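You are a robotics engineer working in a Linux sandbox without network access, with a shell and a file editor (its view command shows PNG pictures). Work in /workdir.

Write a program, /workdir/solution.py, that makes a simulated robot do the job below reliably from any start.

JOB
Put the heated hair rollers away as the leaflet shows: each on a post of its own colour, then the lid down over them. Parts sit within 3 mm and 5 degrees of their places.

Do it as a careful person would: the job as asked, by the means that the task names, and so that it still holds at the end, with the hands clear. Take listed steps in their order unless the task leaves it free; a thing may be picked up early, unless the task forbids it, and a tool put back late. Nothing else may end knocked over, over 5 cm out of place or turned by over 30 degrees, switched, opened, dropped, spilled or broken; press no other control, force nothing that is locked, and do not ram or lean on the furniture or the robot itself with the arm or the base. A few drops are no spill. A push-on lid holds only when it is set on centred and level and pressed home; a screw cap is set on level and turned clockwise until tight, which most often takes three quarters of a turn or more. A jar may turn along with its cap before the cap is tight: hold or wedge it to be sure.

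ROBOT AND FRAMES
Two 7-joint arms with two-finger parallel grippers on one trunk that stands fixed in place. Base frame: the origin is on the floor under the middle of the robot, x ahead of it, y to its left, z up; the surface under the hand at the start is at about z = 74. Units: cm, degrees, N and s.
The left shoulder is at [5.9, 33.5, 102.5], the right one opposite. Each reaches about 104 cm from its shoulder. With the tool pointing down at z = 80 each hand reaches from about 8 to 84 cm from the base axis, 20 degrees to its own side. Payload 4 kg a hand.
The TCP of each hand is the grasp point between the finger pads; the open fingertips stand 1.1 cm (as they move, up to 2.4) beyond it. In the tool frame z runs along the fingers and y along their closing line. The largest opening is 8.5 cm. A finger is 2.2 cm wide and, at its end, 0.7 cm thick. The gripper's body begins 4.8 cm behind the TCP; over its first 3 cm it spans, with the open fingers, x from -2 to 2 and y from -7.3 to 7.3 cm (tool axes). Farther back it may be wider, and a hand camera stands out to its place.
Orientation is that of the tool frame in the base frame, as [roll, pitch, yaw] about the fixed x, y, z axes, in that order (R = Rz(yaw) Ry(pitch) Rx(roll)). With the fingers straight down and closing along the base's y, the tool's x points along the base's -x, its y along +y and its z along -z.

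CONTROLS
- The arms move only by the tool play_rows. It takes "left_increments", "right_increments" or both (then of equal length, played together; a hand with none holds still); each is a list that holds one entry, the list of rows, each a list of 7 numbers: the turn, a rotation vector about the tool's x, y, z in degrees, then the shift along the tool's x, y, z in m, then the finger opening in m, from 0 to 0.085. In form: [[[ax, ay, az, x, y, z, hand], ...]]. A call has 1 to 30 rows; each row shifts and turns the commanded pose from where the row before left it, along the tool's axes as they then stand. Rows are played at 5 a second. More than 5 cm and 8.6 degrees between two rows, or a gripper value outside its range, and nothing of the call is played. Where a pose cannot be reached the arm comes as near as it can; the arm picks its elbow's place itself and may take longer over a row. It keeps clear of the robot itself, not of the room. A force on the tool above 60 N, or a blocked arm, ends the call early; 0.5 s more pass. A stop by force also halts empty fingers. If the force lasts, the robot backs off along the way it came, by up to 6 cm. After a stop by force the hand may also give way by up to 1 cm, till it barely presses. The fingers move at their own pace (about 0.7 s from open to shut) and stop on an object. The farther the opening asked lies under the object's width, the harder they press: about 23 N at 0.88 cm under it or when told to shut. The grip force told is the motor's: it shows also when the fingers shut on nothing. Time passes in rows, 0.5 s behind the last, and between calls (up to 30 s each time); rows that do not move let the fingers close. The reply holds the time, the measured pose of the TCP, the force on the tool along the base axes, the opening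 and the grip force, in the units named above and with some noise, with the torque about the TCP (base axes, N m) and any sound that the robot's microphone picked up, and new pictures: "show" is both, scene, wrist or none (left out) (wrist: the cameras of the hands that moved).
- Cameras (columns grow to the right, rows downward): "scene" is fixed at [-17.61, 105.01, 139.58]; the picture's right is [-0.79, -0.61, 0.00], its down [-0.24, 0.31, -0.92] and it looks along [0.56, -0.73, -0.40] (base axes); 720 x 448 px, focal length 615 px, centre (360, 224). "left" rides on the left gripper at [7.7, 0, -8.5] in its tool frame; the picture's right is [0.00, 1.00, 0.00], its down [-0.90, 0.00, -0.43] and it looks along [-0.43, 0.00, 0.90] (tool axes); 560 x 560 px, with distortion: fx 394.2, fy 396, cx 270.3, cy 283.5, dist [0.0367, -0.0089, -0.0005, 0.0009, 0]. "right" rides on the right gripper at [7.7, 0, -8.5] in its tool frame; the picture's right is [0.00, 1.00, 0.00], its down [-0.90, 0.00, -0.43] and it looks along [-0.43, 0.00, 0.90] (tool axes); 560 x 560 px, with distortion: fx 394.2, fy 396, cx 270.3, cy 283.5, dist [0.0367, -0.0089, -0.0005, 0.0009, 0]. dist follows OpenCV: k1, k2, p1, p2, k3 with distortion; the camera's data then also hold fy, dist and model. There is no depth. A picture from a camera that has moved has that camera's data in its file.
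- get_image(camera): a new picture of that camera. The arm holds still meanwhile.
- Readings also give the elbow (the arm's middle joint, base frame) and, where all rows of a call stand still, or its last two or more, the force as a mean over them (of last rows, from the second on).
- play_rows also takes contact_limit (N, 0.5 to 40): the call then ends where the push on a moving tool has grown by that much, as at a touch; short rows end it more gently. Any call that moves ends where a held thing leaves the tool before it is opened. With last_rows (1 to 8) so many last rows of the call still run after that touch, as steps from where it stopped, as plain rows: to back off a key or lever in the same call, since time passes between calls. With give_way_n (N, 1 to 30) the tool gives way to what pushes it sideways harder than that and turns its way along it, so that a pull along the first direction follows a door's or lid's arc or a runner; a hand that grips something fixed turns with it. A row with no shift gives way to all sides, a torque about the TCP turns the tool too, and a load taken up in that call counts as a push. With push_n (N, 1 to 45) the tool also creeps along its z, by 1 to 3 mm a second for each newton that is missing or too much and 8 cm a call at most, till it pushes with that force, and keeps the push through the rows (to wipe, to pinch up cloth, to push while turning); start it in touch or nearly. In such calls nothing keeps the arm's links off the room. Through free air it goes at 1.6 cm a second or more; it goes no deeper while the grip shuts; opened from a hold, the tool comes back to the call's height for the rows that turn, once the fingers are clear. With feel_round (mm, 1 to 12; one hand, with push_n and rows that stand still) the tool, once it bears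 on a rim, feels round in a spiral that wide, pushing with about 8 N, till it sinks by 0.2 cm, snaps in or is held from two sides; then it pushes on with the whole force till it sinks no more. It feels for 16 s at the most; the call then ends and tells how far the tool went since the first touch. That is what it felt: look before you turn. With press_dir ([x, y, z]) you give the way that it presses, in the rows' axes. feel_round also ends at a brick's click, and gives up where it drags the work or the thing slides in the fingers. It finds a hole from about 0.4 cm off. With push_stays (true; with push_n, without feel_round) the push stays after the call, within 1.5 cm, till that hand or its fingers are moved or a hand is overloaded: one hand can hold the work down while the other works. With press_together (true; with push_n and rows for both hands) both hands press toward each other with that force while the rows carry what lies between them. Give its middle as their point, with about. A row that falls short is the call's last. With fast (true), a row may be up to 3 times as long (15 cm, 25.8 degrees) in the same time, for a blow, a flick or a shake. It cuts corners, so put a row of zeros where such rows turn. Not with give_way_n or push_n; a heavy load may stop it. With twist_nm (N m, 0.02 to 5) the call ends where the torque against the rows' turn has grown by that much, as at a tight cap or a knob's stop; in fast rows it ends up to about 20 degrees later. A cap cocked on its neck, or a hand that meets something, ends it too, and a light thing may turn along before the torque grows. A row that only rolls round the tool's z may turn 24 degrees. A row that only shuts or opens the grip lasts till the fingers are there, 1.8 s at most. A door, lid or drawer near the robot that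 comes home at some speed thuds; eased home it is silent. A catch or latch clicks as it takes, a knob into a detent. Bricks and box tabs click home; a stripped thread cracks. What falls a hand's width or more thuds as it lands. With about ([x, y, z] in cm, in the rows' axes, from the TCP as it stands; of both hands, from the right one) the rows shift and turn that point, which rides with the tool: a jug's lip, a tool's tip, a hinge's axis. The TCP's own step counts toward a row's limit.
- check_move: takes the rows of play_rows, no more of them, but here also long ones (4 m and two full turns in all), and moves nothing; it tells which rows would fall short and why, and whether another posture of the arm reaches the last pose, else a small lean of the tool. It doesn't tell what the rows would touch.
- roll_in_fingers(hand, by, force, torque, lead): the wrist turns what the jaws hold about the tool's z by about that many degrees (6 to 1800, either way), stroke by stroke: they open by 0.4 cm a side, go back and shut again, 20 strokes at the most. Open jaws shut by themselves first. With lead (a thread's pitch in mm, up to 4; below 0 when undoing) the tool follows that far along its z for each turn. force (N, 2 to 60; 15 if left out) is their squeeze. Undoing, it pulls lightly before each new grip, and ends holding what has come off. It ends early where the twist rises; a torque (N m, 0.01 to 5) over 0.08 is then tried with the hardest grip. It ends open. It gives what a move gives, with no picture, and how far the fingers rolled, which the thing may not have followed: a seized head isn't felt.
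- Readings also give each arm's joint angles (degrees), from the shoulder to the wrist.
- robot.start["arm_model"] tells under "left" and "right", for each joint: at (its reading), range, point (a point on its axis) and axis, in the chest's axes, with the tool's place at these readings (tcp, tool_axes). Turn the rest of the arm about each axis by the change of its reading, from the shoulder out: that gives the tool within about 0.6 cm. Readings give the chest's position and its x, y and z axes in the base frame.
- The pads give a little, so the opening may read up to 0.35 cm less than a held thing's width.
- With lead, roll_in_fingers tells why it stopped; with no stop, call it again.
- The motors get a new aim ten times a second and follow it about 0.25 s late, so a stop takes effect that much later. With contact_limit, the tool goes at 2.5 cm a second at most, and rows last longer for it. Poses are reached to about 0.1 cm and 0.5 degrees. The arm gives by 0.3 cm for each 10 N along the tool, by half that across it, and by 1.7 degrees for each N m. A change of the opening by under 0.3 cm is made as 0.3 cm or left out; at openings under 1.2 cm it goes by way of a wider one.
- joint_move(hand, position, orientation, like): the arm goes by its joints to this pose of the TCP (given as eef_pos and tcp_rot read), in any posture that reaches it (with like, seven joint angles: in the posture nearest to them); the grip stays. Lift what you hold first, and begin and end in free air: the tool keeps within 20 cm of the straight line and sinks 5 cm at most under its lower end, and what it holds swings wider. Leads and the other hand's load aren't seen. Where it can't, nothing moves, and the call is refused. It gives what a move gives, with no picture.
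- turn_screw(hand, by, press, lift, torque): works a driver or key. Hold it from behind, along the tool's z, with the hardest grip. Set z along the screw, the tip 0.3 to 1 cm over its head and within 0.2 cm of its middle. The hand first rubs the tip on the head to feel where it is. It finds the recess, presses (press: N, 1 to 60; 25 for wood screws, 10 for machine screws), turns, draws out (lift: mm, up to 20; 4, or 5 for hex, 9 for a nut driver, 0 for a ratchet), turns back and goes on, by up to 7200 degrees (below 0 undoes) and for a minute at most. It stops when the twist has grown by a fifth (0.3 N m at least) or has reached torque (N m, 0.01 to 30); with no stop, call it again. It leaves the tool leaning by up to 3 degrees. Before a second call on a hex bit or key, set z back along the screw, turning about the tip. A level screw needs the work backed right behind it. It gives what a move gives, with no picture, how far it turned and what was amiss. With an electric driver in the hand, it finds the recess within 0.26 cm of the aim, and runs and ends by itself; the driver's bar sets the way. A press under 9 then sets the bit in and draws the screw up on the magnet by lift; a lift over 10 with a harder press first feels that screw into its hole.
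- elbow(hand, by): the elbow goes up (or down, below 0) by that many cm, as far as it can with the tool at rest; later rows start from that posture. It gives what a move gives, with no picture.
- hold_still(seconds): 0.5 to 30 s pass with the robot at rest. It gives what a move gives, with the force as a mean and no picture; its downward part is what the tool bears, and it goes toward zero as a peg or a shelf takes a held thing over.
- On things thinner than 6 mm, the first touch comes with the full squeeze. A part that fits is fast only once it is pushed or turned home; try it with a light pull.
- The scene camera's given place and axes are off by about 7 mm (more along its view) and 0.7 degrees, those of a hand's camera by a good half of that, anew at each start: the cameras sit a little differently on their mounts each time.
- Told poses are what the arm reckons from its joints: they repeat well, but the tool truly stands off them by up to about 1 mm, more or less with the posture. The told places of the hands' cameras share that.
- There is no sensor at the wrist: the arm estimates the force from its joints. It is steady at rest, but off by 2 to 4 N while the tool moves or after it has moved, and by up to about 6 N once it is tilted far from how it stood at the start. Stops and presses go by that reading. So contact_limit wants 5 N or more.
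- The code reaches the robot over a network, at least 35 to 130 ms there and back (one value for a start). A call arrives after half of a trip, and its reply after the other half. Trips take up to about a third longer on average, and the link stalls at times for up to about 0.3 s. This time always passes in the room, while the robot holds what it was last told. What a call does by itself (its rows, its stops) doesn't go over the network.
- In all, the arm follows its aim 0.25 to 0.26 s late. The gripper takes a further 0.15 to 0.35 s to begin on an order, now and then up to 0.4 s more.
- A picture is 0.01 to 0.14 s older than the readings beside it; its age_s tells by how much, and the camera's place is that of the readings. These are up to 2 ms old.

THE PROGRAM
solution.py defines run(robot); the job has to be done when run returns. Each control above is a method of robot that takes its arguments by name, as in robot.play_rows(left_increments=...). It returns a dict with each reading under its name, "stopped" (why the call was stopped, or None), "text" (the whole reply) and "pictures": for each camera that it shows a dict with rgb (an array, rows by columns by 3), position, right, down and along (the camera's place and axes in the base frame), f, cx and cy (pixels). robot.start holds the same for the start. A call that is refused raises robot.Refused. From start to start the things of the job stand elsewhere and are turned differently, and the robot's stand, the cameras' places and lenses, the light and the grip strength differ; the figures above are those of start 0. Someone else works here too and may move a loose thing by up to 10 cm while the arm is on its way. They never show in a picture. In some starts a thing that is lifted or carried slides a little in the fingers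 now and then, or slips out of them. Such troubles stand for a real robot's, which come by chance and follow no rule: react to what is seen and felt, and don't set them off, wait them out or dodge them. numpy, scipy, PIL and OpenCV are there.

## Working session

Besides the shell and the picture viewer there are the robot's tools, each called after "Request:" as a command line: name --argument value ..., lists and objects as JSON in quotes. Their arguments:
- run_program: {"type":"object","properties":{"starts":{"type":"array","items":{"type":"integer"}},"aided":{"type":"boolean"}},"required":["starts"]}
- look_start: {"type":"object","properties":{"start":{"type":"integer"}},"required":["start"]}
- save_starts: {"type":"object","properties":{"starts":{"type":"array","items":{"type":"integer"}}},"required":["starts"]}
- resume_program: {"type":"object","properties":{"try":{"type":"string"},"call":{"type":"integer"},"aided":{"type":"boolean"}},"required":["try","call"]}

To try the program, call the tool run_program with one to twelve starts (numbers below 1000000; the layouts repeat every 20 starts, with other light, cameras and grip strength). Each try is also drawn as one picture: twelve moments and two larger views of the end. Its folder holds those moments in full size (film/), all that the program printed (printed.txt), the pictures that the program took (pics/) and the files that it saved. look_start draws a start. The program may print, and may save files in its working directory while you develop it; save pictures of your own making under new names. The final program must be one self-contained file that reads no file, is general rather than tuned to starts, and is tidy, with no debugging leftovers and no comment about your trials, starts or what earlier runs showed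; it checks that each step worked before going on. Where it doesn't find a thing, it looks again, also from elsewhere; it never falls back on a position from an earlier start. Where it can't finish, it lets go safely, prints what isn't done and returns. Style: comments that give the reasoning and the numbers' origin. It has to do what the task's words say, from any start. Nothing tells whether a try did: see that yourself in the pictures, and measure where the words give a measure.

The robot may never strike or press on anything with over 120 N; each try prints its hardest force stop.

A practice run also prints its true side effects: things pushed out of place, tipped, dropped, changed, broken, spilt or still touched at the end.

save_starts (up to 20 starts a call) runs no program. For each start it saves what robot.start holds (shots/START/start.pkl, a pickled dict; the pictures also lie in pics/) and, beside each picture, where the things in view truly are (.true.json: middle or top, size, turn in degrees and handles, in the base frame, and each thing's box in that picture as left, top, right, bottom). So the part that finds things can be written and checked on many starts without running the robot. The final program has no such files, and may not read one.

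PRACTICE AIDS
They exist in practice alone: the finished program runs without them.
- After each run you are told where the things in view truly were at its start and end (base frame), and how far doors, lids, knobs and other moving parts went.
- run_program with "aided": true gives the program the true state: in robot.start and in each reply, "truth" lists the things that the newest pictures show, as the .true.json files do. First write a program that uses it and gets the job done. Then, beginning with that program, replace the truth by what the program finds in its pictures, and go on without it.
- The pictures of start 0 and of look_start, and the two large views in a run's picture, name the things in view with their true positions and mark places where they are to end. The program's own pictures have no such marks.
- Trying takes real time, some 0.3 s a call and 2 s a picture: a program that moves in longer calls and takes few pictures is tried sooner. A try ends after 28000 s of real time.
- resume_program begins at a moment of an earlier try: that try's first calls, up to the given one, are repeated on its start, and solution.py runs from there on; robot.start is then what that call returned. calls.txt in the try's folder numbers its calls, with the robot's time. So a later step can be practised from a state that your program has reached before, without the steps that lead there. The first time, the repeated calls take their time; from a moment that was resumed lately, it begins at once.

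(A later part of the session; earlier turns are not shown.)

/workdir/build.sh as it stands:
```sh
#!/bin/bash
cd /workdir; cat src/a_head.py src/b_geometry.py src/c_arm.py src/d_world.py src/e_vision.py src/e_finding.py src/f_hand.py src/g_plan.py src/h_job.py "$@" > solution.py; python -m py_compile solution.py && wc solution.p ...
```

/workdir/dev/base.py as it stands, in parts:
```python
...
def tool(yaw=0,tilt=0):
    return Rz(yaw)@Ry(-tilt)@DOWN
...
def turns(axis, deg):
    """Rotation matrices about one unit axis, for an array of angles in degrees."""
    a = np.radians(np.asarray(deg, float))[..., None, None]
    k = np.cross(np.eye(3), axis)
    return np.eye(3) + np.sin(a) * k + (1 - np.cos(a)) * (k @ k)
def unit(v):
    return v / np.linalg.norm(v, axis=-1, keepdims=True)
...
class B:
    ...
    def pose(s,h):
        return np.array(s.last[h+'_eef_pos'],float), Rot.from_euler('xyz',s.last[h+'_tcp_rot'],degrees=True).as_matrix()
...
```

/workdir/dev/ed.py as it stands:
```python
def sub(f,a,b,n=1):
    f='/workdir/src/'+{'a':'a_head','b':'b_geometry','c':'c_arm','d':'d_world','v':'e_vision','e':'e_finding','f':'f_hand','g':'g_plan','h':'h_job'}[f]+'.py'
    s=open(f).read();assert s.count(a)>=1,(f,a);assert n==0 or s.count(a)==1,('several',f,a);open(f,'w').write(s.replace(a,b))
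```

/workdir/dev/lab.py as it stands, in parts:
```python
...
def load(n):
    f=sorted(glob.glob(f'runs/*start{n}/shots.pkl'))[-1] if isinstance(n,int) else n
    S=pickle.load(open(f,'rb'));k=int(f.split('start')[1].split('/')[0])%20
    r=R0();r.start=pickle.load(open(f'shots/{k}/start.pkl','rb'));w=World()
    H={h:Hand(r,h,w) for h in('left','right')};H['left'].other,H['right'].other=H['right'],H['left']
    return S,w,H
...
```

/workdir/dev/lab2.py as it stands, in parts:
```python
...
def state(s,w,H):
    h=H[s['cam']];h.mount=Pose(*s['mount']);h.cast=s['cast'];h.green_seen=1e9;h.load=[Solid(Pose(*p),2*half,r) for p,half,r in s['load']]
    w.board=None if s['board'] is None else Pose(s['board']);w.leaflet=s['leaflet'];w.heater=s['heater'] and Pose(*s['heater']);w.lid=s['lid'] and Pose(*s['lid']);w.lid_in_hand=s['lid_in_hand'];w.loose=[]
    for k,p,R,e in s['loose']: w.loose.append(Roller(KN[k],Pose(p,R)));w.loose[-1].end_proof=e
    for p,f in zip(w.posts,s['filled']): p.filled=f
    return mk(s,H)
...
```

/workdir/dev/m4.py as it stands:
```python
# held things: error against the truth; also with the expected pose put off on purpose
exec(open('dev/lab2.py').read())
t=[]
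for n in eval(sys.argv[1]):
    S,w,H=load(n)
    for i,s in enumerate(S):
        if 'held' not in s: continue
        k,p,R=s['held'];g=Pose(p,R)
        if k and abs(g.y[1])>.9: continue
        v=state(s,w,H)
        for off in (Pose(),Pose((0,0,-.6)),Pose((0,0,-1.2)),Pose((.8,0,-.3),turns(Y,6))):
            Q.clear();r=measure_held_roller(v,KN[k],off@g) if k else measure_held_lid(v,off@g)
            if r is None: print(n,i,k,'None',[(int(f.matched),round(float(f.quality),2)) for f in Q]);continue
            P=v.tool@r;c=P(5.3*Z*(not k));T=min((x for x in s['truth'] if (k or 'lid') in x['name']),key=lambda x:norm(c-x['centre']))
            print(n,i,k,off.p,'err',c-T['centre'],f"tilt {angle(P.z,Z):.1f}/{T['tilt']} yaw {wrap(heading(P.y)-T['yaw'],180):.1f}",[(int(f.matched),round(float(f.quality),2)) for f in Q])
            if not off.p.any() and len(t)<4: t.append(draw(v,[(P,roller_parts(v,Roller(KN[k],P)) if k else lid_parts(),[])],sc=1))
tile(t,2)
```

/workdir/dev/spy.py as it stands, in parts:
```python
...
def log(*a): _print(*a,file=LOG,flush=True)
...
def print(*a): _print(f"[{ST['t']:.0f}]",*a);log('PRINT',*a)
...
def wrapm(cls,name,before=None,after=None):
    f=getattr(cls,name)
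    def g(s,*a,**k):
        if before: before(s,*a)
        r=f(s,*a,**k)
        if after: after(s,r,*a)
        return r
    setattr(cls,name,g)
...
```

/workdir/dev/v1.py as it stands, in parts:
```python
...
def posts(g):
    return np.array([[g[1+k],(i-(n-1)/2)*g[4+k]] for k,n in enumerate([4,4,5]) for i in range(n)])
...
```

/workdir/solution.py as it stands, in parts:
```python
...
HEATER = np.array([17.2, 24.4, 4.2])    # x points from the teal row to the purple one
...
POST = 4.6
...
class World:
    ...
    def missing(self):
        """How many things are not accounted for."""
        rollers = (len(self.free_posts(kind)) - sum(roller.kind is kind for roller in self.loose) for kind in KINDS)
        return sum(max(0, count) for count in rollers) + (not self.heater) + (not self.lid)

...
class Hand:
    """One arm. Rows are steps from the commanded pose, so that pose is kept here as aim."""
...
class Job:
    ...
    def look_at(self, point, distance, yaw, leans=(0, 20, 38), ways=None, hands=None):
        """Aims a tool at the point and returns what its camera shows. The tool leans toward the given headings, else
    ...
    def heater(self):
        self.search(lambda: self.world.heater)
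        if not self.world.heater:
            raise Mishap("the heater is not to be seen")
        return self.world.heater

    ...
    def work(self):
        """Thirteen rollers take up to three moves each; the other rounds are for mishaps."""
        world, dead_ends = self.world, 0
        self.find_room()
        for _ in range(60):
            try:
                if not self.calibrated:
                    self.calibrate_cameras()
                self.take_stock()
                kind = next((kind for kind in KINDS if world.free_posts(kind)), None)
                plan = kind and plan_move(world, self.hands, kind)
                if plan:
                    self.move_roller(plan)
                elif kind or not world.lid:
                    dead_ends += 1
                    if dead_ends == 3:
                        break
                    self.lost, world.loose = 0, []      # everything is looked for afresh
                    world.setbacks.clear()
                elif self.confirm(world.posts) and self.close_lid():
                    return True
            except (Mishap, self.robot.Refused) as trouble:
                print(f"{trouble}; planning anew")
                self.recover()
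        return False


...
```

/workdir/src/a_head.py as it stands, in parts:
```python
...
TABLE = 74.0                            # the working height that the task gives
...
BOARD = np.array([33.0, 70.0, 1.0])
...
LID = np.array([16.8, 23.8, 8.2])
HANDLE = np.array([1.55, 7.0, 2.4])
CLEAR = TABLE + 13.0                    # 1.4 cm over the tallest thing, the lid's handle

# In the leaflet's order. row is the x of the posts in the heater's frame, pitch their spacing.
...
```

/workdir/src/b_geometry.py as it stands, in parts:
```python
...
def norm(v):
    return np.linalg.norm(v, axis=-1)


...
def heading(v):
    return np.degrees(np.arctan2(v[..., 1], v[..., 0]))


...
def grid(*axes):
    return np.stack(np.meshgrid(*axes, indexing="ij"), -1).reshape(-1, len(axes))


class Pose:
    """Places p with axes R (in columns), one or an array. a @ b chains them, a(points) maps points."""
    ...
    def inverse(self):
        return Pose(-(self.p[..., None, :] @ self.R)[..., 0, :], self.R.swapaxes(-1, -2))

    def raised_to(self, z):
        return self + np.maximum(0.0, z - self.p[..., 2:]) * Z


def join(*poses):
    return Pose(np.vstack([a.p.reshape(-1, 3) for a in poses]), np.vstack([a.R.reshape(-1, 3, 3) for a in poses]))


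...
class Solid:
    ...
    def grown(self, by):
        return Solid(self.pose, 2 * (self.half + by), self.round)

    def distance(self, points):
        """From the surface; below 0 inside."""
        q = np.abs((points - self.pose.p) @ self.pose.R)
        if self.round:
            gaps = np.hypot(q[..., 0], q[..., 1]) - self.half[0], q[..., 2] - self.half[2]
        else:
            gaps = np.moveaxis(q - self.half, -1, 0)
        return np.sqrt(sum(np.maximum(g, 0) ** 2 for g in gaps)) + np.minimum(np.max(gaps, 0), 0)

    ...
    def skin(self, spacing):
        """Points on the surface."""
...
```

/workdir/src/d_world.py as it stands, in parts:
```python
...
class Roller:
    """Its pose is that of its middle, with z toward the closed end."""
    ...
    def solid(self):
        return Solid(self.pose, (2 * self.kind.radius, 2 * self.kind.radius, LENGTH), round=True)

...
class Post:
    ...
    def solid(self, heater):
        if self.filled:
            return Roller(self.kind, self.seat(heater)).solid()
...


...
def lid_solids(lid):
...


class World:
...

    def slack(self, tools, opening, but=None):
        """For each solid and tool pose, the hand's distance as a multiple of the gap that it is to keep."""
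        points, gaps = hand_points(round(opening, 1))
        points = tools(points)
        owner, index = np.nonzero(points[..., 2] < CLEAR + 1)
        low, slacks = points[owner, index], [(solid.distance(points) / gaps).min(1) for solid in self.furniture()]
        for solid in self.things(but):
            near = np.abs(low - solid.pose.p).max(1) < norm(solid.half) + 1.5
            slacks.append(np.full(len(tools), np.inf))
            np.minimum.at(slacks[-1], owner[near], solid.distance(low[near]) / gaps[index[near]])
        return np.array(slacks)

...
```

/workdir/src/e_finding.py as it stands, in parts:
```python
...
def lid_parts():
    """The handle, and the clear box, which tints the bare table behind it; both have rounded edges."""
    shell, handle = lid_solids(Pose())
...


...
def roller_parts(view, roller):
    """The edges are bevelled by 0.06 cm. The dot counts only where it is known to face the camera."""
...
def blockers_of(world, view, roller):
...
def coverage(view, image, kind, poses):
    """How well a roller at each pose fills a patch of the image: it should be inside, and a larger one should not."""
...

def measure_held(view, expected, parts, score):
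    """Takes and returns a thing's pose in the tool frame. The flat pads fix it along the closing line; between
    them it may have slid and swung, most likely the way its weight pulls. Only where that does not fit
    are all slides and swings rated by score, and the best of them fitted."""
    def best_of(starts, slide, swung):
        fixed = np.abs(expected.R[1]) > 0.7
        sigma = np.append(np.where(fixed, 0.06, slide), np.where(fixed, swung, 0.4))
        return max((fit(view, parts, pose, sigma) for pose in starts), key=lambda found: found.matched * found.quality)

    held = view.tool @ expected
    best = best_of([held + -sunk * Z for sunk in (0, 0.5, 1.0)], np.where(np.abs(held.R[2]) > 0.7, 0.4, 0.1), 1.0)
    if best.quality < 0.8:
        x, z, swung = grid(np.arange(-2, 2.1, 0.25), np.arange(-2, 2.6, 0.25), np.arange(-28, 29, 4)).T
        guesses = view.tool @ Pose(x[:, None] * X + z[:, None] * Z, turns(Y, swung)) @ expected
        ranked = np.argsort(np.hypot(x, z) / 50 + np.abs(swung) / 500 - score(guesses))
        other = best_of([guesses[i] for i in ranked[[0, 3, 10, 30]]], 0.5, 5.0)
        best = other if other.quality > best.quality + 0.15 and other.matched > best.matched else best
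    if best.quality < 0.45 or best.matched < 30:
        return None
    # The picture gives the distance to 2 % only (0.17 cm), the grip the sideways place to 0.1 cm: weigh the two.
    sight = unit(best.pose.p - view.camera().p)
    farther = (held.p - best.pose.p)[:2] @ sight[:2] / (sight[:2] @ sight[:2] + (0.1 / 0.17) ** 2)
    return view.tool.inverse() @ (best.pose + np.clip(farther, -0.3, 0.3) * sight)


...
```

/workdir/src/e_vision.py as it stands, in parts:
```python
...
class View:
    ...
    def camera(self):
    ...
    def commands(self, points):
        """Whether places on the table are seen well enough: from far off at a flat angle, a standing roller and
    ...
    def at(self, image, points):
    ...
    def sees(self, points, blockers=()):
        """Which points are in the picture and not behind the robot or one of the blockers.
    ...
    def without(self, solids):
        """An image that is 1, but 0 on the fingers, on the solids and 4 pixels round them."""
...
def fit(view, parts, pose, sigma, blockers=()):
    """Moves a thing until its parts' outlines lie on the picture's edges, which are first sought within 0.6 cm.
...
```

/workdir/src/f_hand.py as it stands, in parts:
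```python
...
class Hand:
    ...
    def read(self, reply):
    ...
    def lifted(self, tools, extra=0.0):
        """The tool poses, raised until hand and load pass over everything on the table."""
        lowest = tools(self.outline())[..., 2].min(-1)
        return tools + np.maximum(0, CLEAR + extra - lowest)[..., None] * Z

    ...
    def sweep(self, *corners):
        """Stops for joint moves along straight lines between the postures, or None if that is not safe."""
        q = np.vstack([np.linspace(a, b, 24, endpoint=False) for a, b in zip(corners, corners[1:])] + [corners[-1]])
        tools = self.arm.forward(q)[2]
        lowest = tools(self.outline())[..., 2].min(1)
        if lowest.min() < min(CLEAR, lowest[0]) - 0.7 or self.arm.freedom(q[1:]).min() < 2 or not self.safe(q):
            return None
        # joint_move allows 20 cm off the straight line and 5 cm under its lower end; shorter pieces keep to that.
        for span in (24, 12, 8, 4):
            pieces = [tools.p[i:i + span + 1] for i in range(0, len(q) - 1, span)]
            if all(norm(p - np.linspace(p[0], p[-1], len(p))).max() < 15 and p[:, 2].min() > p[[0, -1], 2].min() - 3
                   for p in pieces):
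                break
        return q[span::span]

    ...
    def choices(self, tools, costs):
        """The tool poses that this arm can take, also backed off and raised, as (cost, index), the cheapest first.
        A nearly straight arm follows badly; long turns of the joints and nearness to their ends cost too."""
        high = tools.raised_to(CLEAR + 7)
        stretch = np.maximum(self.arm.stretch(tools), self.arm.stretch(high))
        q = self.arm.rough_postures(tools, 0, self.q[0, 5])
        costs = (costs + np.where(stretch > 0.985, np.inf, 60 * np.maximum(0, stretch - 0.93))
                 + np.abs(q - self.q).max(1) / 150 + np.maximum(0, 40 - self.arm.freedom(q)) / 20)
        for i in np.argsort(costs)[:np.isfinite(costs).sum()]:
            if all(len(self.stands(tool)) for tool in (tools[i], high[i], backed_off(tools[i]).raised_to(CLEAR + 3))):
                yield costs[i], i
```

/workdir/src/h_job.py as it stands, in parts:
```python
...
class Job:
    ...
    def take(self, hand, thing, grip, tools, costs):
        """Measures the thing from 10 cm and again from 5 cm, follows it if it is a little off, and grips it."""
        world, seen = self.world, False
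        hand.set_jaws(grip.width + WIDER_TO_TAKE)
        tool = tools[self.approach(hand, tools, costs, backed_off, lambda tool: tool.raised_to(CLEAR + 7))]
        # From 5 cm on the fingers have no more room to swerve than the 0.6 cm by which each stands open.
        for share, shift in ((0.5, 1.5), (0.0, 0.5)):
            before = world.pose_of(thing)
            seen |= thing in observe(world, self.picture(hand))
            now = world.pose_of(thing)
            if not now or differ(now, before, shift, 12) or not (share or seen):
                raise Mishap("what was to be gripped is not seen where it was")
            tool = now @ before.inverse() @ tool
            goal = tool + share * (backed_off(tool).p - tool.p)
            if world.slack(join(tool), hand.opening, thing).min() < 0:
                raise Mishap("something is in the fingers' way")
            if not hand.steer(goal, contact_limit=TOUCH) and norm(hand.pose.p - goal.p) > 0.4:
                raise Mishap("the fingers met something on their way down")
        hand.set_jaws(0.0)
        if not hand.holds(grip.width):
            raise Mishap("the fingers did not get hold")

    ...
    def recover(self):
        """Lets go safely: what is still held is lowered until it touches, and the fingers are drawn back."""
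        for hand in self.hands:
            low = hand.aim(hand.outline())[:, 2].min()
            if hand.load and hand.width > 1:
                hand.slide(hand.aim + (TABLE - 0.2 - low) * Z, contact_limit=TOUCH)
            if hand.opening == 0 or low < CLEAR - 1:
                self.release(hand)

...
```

View /workdir/view/a.jpg

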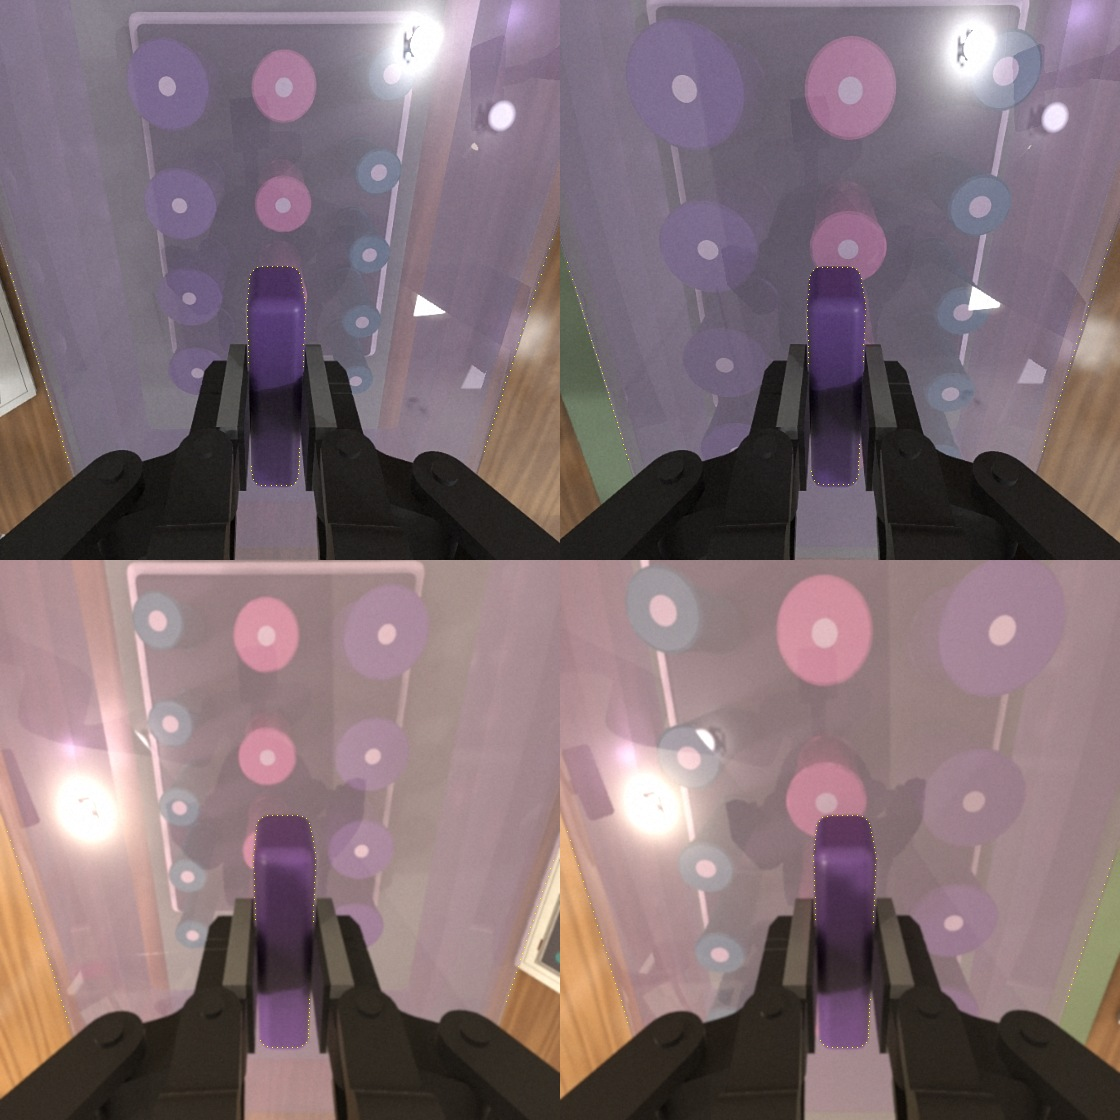

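```bash
cd /workdir && cat > dev/m5.py <<'E'
exec(open('dev/lab2.py').read())
def stat(v,pts,bl=()):
    ok=v.sees(pts,bl);rgb=v.at(v.rgb,pts[ok]);c=np.log((rgb[:,::2]+4)/(rgb[:,1:2]+4))-v.hand.cast;return np.c_[heading(c),norm(c),rgb.max(1)]
for n in [60,62,69,44]:
    S,w,H=load(n);A={'handle':[],'roller':[],'heldhandle':[],'through':[]}
    for i,s in enumerate(S):
        if i<12: continue
        if not (s['lid_in_hand'] or i%3==0 or i>len(S)-6): continue
        v=state(s,w,H)
        if w.lid and v.commands(w.lid.p): A['handle'].append(stat(v,lid_solids(w.lid)[1].grown(-.35).skin(.5),v.load))
        if s['lid_in_hand']:
            A['heldhandle'].append(stat(v,v.load[0].grown(-.35).skin(.5)))
            A['through']+= [stat(v,p.solid(w.heater).grown(-.4).skin(1),v.load) for p in w.posts[:4]]
        for o in w.loose:
            if o.kind.name=='purple': A['roller'].append(stat(v,o.solid().grown(-.4).skin(1),blockers_of(w,v,o)))
    for k,a in A.items():
        a=np.vstack(a);print(n,k,len(a),'hue',np.percentile(a[:,0],[5,50,95]),'sat',np.percentile(a[:,1],[2,10,50,90,98]),'br',np.percentile(a[:,2],[5,50,95]))
E
export OMP_NUM_THREADS=1; python dev/m5.py
```

```text
60 handle 694 hue [61.9  64.   66.81] sat [0.39 0.42 0.58 0.64 0.66] br [ 92.98 133.95 154.01]
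60 roller 632 hue [56.57 63.74 66.29] sat [0.42 0.52 0.59 0.62 0.64] br [ 46.41 109.85 134.14]
60 heldhandle 348 hue [57.11 62.92 64.87] sat [0.22 0.28 0.61 0.67 0.7 ] br [ 37.84  88.08 119.53]
60 through 576 hue [63.97 66.83 69.09] sat [0.15 0.16 0.25 0.31 0.32] br [107.28 128.41 144.72]
62 handle 522 hue [62.29 65.17 69.75] sat [0.36 0.38 0.54 0.59 0.61] br [107.88 150.97 174.62]
62 roller 640 hue [55.46 63.2  71.96] sat [0.12 0.38 0.57 0.62 0.67] br [ 52.54  90.82 157.64]
62 heldhandle 348 hue [59.1  62.9  65.71] sat [0.21 0.24 0.55 0.63 0.65] br [ 54.65  77.37 128.58]
62 through 544 hue [66.83 69.61 71.77] sat [0.12 0.14 0.22 0.26 0.31] br [137.42 159.92 174.81]
69 handle 781 hue [61.23 65.22 68.67] sat [0.32 0.37 0.51 0.61 0.66] br [ 92.   141.03 164.28]
69 roller 271 hue [60.17 63.17 67.76] sat [0.17 0.45 0.56 0.63 0.65] br [ 42.42  73.34 137.04]
69 heldhandle 348 hue [59.63 62.21 67.65] sat [0.2  0.28 0.52 0.66 0.69] br [ 41.75  68.86 116.76]
69 through 540 hue [65.79 68.11 79.21] sat [0.06 0.13 0.22 0.28 0.29] br [108.46 137.08 198.15]
44 handle 522 hue [62.   64.79 69.48] sat [0.35 0.4  0.56 0.6  0.61] br [ 87.61 121.77 150.45]
44 roller 438 hue [60.76 63.87 65.24] sat [0.19 0.54 0.58 0.62 0.65] br [ 54.07 105.78 130.26]
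44 heldhandle 348 hue [57.96 62.54 65.27] sat [0.23 0.26 0.56 0.64 0.66] br [ 41.01  59.77 105.47]
44 through 563 hue [65.17 67.08 68.92] sat [0.13 0.15 0.25 0.3  0.33] br [105.6  122.57 135.7 ]
```

```bash
cd /workdir && cat > dev/m6.py <<'E'
import re,glob,sys,numpy as np
for f in sorted(sum((glob.glob(f'runs/{r}*/log.txt') for r in sys.argv[1:]),[])):
    plan='';last=None
    for l in open(f):
        if l.startswith('=='): plan=' '.join(re.sub(r'\[.*?\]|proof.*?\d ','',l).split())
        if l.startswith('held'):
            v=[np.array(x.split(),float) for x in re.findall(r'\[([^\]]*)\]',l)];sw=float(l.split('swung')[1].split()[0])
            if len(v)>1 and (np.linalg.norm(v[0])>.4 or sw>4 or np.linalg.norm(v[1])>.3) and plan!=last: print(f[5:17],plan[:70],' '.join(l.split())[5:]);last=plan
E
python dev/m6.py 008 009 010
```

```text
008_start44/ == teal up right ('post', 'stand') side 0 cost 0.8  slid [ 0.09 0.02 -0.21] swung 4.5 err[-0.21 -0.02 -0.14] tilt 5
009_start43/ == teal up left ('post', 'stand') side 42 cost 7.1  slid [ 0.03 -0.08 -0.31] swung 0.0 err[ 0.03 -0.07 -0.31] tilt 0
009_start45/ == purple lying 134 left ('lay',) ends 0.6 cost 24.6  slid [0. 0. 0.] swung 0.0 err[-0.04 -0.05 0.33] tilt 91
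010_start66/ == purple up left ('post', 'stand') side 0 cost 0.6  slid [-0.02 -0.02 0.4 ] swung 1.2 err[ 0.07 0.05 -0.04] tilt 0
010_start66/ == pink lying -90 right ('stand', 'lay') side 72 cost 15.1  slid [ 0.01 -0. 0.01] swung 0.3 err[ 0.25 -0.21 -0.15] tilt 0
010_start66/ == pink lying -87 right ('lay',) ends 0.0 cost 21.0  slid [0. 0. 0.] swung 0.0 err[ 0.2 -0.07 0.38] tilt 90
010_start68/ == pink lying -111 right ('stand', 'lay') side 72 cost 12.9  slid [-0.11 -0.15 -0.06] swung 1.8 err[ 0.07 0.11 -0.35] tilt 2
010_start71/ == lid  slid [0. 0. 0.] swung 0.0 err[0.05 0.04 0.64] tilt 1
```

```bash
cd /workdir && cat > /tmp/e.py <<'E'
exec(open('/workdir/dev/ed.py').read())
s=open('src/e_finding.py').read();i=s.index('def measure_held(view');s=s[:i]+'''def measure_held(view, expected, parts, guesses):
    """Takes and returns a thing's pose in the tool frame. The flat pads fix it along the closing line; between
    them it may have slid and swung, most likely the way its weight pulls. Only where that does not fit
    are the other guesses tried."""
    def best_of(starts, slide, swung):
        fixed = np.abs(expected.R[1]) > 0.7
        sigma = np.append(np.where(fixed, 0.06, slide), np.where(fixed, swung, 0.4))
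        return max((fit(view, parts, pose, sigma) for pose in starts), key=lambda found: found.matched * found.quality)

    held = view.tool @ expected
    best = best_of([held + -sunk * Z for sunk in (0, 0.5, 1.0)], np.where(np.abs(held.R[2]) > 0.7, 0.4, 0.1), 1.0)
    if best.quality < 0.8:
        other = best_of(guesses, 0.5, 5.0)
        best = other if other.quality > best.quality + 0.15 and other.matched > best.matched else best
    if best.quality < 0.45 or best.matched < 30:
        return None
    # The picture gives the distance to 2 % only (0.17 cm), the grip the sideways place to 0.1 cm: weigh the two.
    sight = unit(best.pose.p - view.camera().p)
    farther = (held.p - best.pose.p)[:2] @ sight[:2] / (sight[:2] @ sight[:2] + (0.1 / 0.17) ** 2)
    return view.tool.inverse() @ (best.pose + np.clip(farther, -0.3, 0.3) * sight)


def measure_held_roller(view, kind, expected):
    """The other guesses are those slides and swings, the small ones preferred, that best cover its colour."""
    roller = Roller(kind, view.tool @ expected)
    roller.end_proof = 1.0
    x, z, swung = grid(np.arange(-2, 2.1, 0.25), np.arange(-2, 2.6, 0.25), np.arange(-28, 29, 4)).T
    guesses = view.tool @ Pose(x[:, None] * X + z[:, None] * Z, turns(Y, swung)) @ expected
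    score = coverage(view, view.like[kind.name] * view.without([]) - view.like["bare"], kind, guesses)
    ranked = np.argsort(np.hypot(x, z) / 50 + np.abs(swung) / 500 - score)
    return measure_held(view, expected, roller_parts(view, roller), guesses[ranked[[0, 3, 10, 30]]])


def measure_held_lid(view, expected):
    """It hangs level under its handle, so it can only have slid."""
    slides = Pose(grid(np.arange(-2, 2.1, 0.5), [0], [0, 0.6, 1.2]))
    return measure_held(view, expected, lid_parts(), view.tool @ slides @ expected)
'''
open('src/e_finding.py','w').write(s)
sub('a','CLEAR = TABLE + 13.0                    # 1.4 cm over the tallest thing, the lid\'s handle\n','')
sub('b','''    def distance(self, points):
        """From the surface''','''    def top(self):
        return self.pose.p[2] + np.abs(self.pose.R[2]) @ self.half

    def distance(self, points):
        """From the surface''')
sub('d','''    def slack(self, tools''','''    def clear(self):
        """The height that passes over everything by 1.4 cm: over the lid on the board, or over what has come to lie higher."""
        solids = [roller.solid() for roller in self.loose] + (lid_solids(self.lid) if self.lid else [])
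        return 1.4 + max([TABLE + BOARD[2] + LID[2] + HANDLE[2]] + [solid.top() for solid in solids])

    def slack(self, tools''')
sub('d','< CLEAR + 1','< self.clear() + 1')
sub('f','CLEAR + extra','self.world.clear() + extra')
sub('f','min(CLEAR, lowest[0])','min(self.world.clear(), lowest[0])')
sub('f','''        high = tools.raised_to(CLEAR + 7)
''','''        clear = self.world.clear()
        high = tools.raised_to(clear + 7)
''')
sub('f','raised_to(CLEAR + 3)','raised_to(clear + 3)')
sub('h','tool.raised_to(CLEAR + 7)','tool.raised_to(world.clear() + 7)')
sub('h','low < CLEAR - 1','low < self.world.clear() - 1')
E
python /tmp/e.py; export OMP_NUM_THREADS=1; python dev/m4.py "[60,62]" | cut -c1-110; grep -n "def release" -A16 src/h_job.py | head -5
```

```text
60 93 None [0. 0. 0.] err [0.05 0.01 0.01] tilt 0.2/0 yaw 0.1 [(115, 0.89), (116, 0.9), (116, 0.9)]
60 93 None [ 0.   0.  -0.6] err [0.05 0.01 0.01] tilt 0.2/0 yaw 0.1 [(114, 0.89), (114, 0.89), (115, 0.89)]
60 93 None [ 0.   0.  -1.2] err [0.05 0.01 0.01] tilt 0.2/0 yaw 0.1 [(84, 0.76), (115, 0.91), (115, 0.89)]
60 93 None [ 0.8  0.  -0.3] err [ 0.06 -0.13  0.33] tilt 0.2/0 yaw 0.1 [(76, 0.6), (76, 0.58), (73, 0.57), (90
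60 94 None [0. 0. 0.] err [ 0.04 -0.03  0.04] tilt 0.5/0 yaw 0.0 [(107, 0.85), (104, 0.83), (107, 0.84)]
60 94 None [ 0.   0.  -0.6] err [ 0.04 -0.03  0.04] tilt 0.5/0 yaw 0.0 [(108, 0.85), (107, 0.85), (106, 0.84)]
60 94 None [ 0.   0.  -1.2] err [ 0.   -0.06  0.09] tilt 0.4/0 yaw 0.0 [(114, 0.9), (108, 0.85), (107, 0.85)]
60 94 None [ 0.8  0.  -0.3] err [ 0.04 -0.17  0.36] tilt 0.5/0 yaw 0.0 [(73, 0.6), (76, 0.59), (74, 0.56), (10
62 99 None [0. 0. 0.] err [-0.06  0.06 -0.  ] tilt 0.4/0 yaw 0.5 [(97, 0.82), (97, 0.82), (97, 0.82)]
62 99 None [ 0.   0.  -0.6] err [-0.06  0.06 -0.  ] tilt 0.4/0 yaw 0.5 [(97, 0.82), (97, 0.82), (97, 0.82)]
62 99 None [ 0.   0.  -1.2] err [-0.06  0.06 -0.  ] tilt 0.4/0 yaw 0.5 [(96, 0.83), (97, 0.82), (97, 0.82)]
62 99 None [ 0.8  0.  -0.3] err [-0.06  0.21  0.34] tilt 0.3/0 yaw 0.5 [(48, 0.41), (64, 0.53), (62, 0.51), (7
62 100 None [0. 0. 0.] err [0.01 0.06 0.04] tilt 0.2/1 yaw 0.5 [(110, 0.93), (110, 0.93), (111, 0.93)]
62 100 None [ 0.   0.  -0.6] err [0.01 0.06 0.03] tilt 0.2/1 yaw 0.4 [(110, 0.93), (110, 0.93), (110, 0.93)]
62 100 None [ 0.   0.  -1.2] err [0.01 0.06 0.03] tilt 0.3/1 yaw 0.4 [(60, 0.57), (110, 0.93), (110, 0.93)]
62 100 None [ 0.8  0.  -0.3] err [0.   0.2  0.36] tilt 0.3/1 yaw 0.4 [(39, 0.34), (70, 0.58), (72, 0.57), (81,
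208:    def release(self, hand):
209-        hand.load, self.world.lid_in_hand = [], False
210-        hand.set_jaws(min(8.5, hand.width + WIDER_TO_LEAVE))
211-        hand.slide(backed_off(hand.aim))
212-
```

```bash
cd /workdir && cat > dev/drop.py <<'E'

# ======== stress test: lets go of the load on purpose over the heater
import os
RND=np.random.default_rng(int(abs(time.time()*1000))%2**31)
P_CARRY,P_LID,SURVEY=0.3,0.7,True
ST.update(armed=False,dropped=False,drops=0,lid_drops=0)
def arm(s,r,h,thing,*a): ST['armed']=RND.random()<(P_LID*(ST['lid_drops']<2) if thing=='lid' else P_CARRY);ST['late']=RND.random()<0.4
wrapm(Job,'take',after=arm)
_play=Hand.play
def play(s,path,**stops):
    w=s.world
    if ST['armed'] and s.load and w.heater and s.opening==0:
        P=join(path);c=(P@s.load[0].pose).p;margin=12 if w.lid_in_hand else 1.5
        over=(np.abs(w.heater.inverse()(c))[:,:2]<HEATER[:2]/2+margin).all(1)&(P(s.load[0].skin(2))[...,2].min(1)>w.heater.p[2]+HEATER[2]+POST)
        if over.any() and (not ST['late'] or stops):
            k=RND.choice(np.nonzero(over)[0]);ST['armed']=False;ST['dropped']=True;ST['drops']+=1;ST['lid_drops']+=w.lid_in_hand
            print('DROP',c[k],'late' if stops else 'on the way',f'row {k}/{len(P)}')
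            if k>1: _play(s,P[:k-1])
            s.opening=s.width+1.0;rest=P[max(0,k-1) if k>1 else 0:][:4]
            _play(s,join(rest,rest[-1]));s.opening=0.0;_play(s,s.aim)
            return False
    return _play(s,path,**stops)
Hand.play=play
def survey(s,r):
    if ST['dropped']:
        ST['dropped']=False;w=s.world;first=len(SH)
        if SURVEY and w.heater:
            c=w.heater(np.array([0,0,7.]))
            for yaw,lean,way in ((100,0,0),(100,35,0),(100,35,90),(190,35,-90),(10,30,45)):
                s.look_at(c,22,yaw,(lean,lean+12,10),(way,way+30,way-30))
            odd={}
            for t in sum((x['truth'] or [] for x in SH[first:]),[]):
                l=w.heater.inverse()(np.array(t['centre'])) if w.heater else np.zeros(3)
                seated=any(norm(l-p.place-3.1*Z)<.4 for p in w.posts)
                if 'heater' not in t['name'] and 'board' not in t['name'] and not seated and ((np.abs(l[:2])<HEATER[:2]/2+3).all() or min(abs(t['tilt']-x) for x in (0,90))>3): odd[t['name'],tuple(t['centre'])]=f"{t['name']} in heater frame {l} tilt {t['tilt']}"
            print('AFTER',f'views {first}-{len(SH)-1}',list(odd.values()),'missing',w.missing())
wrapm(Job,'recover',after=survey)
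E
./build.sh dev/spy.py dev/drop.py && sed -i 's/if dead_ends == 3:/if dead_ends == 1:/' solution.py
```

```text
 1786 11464 94124 solution.py
```

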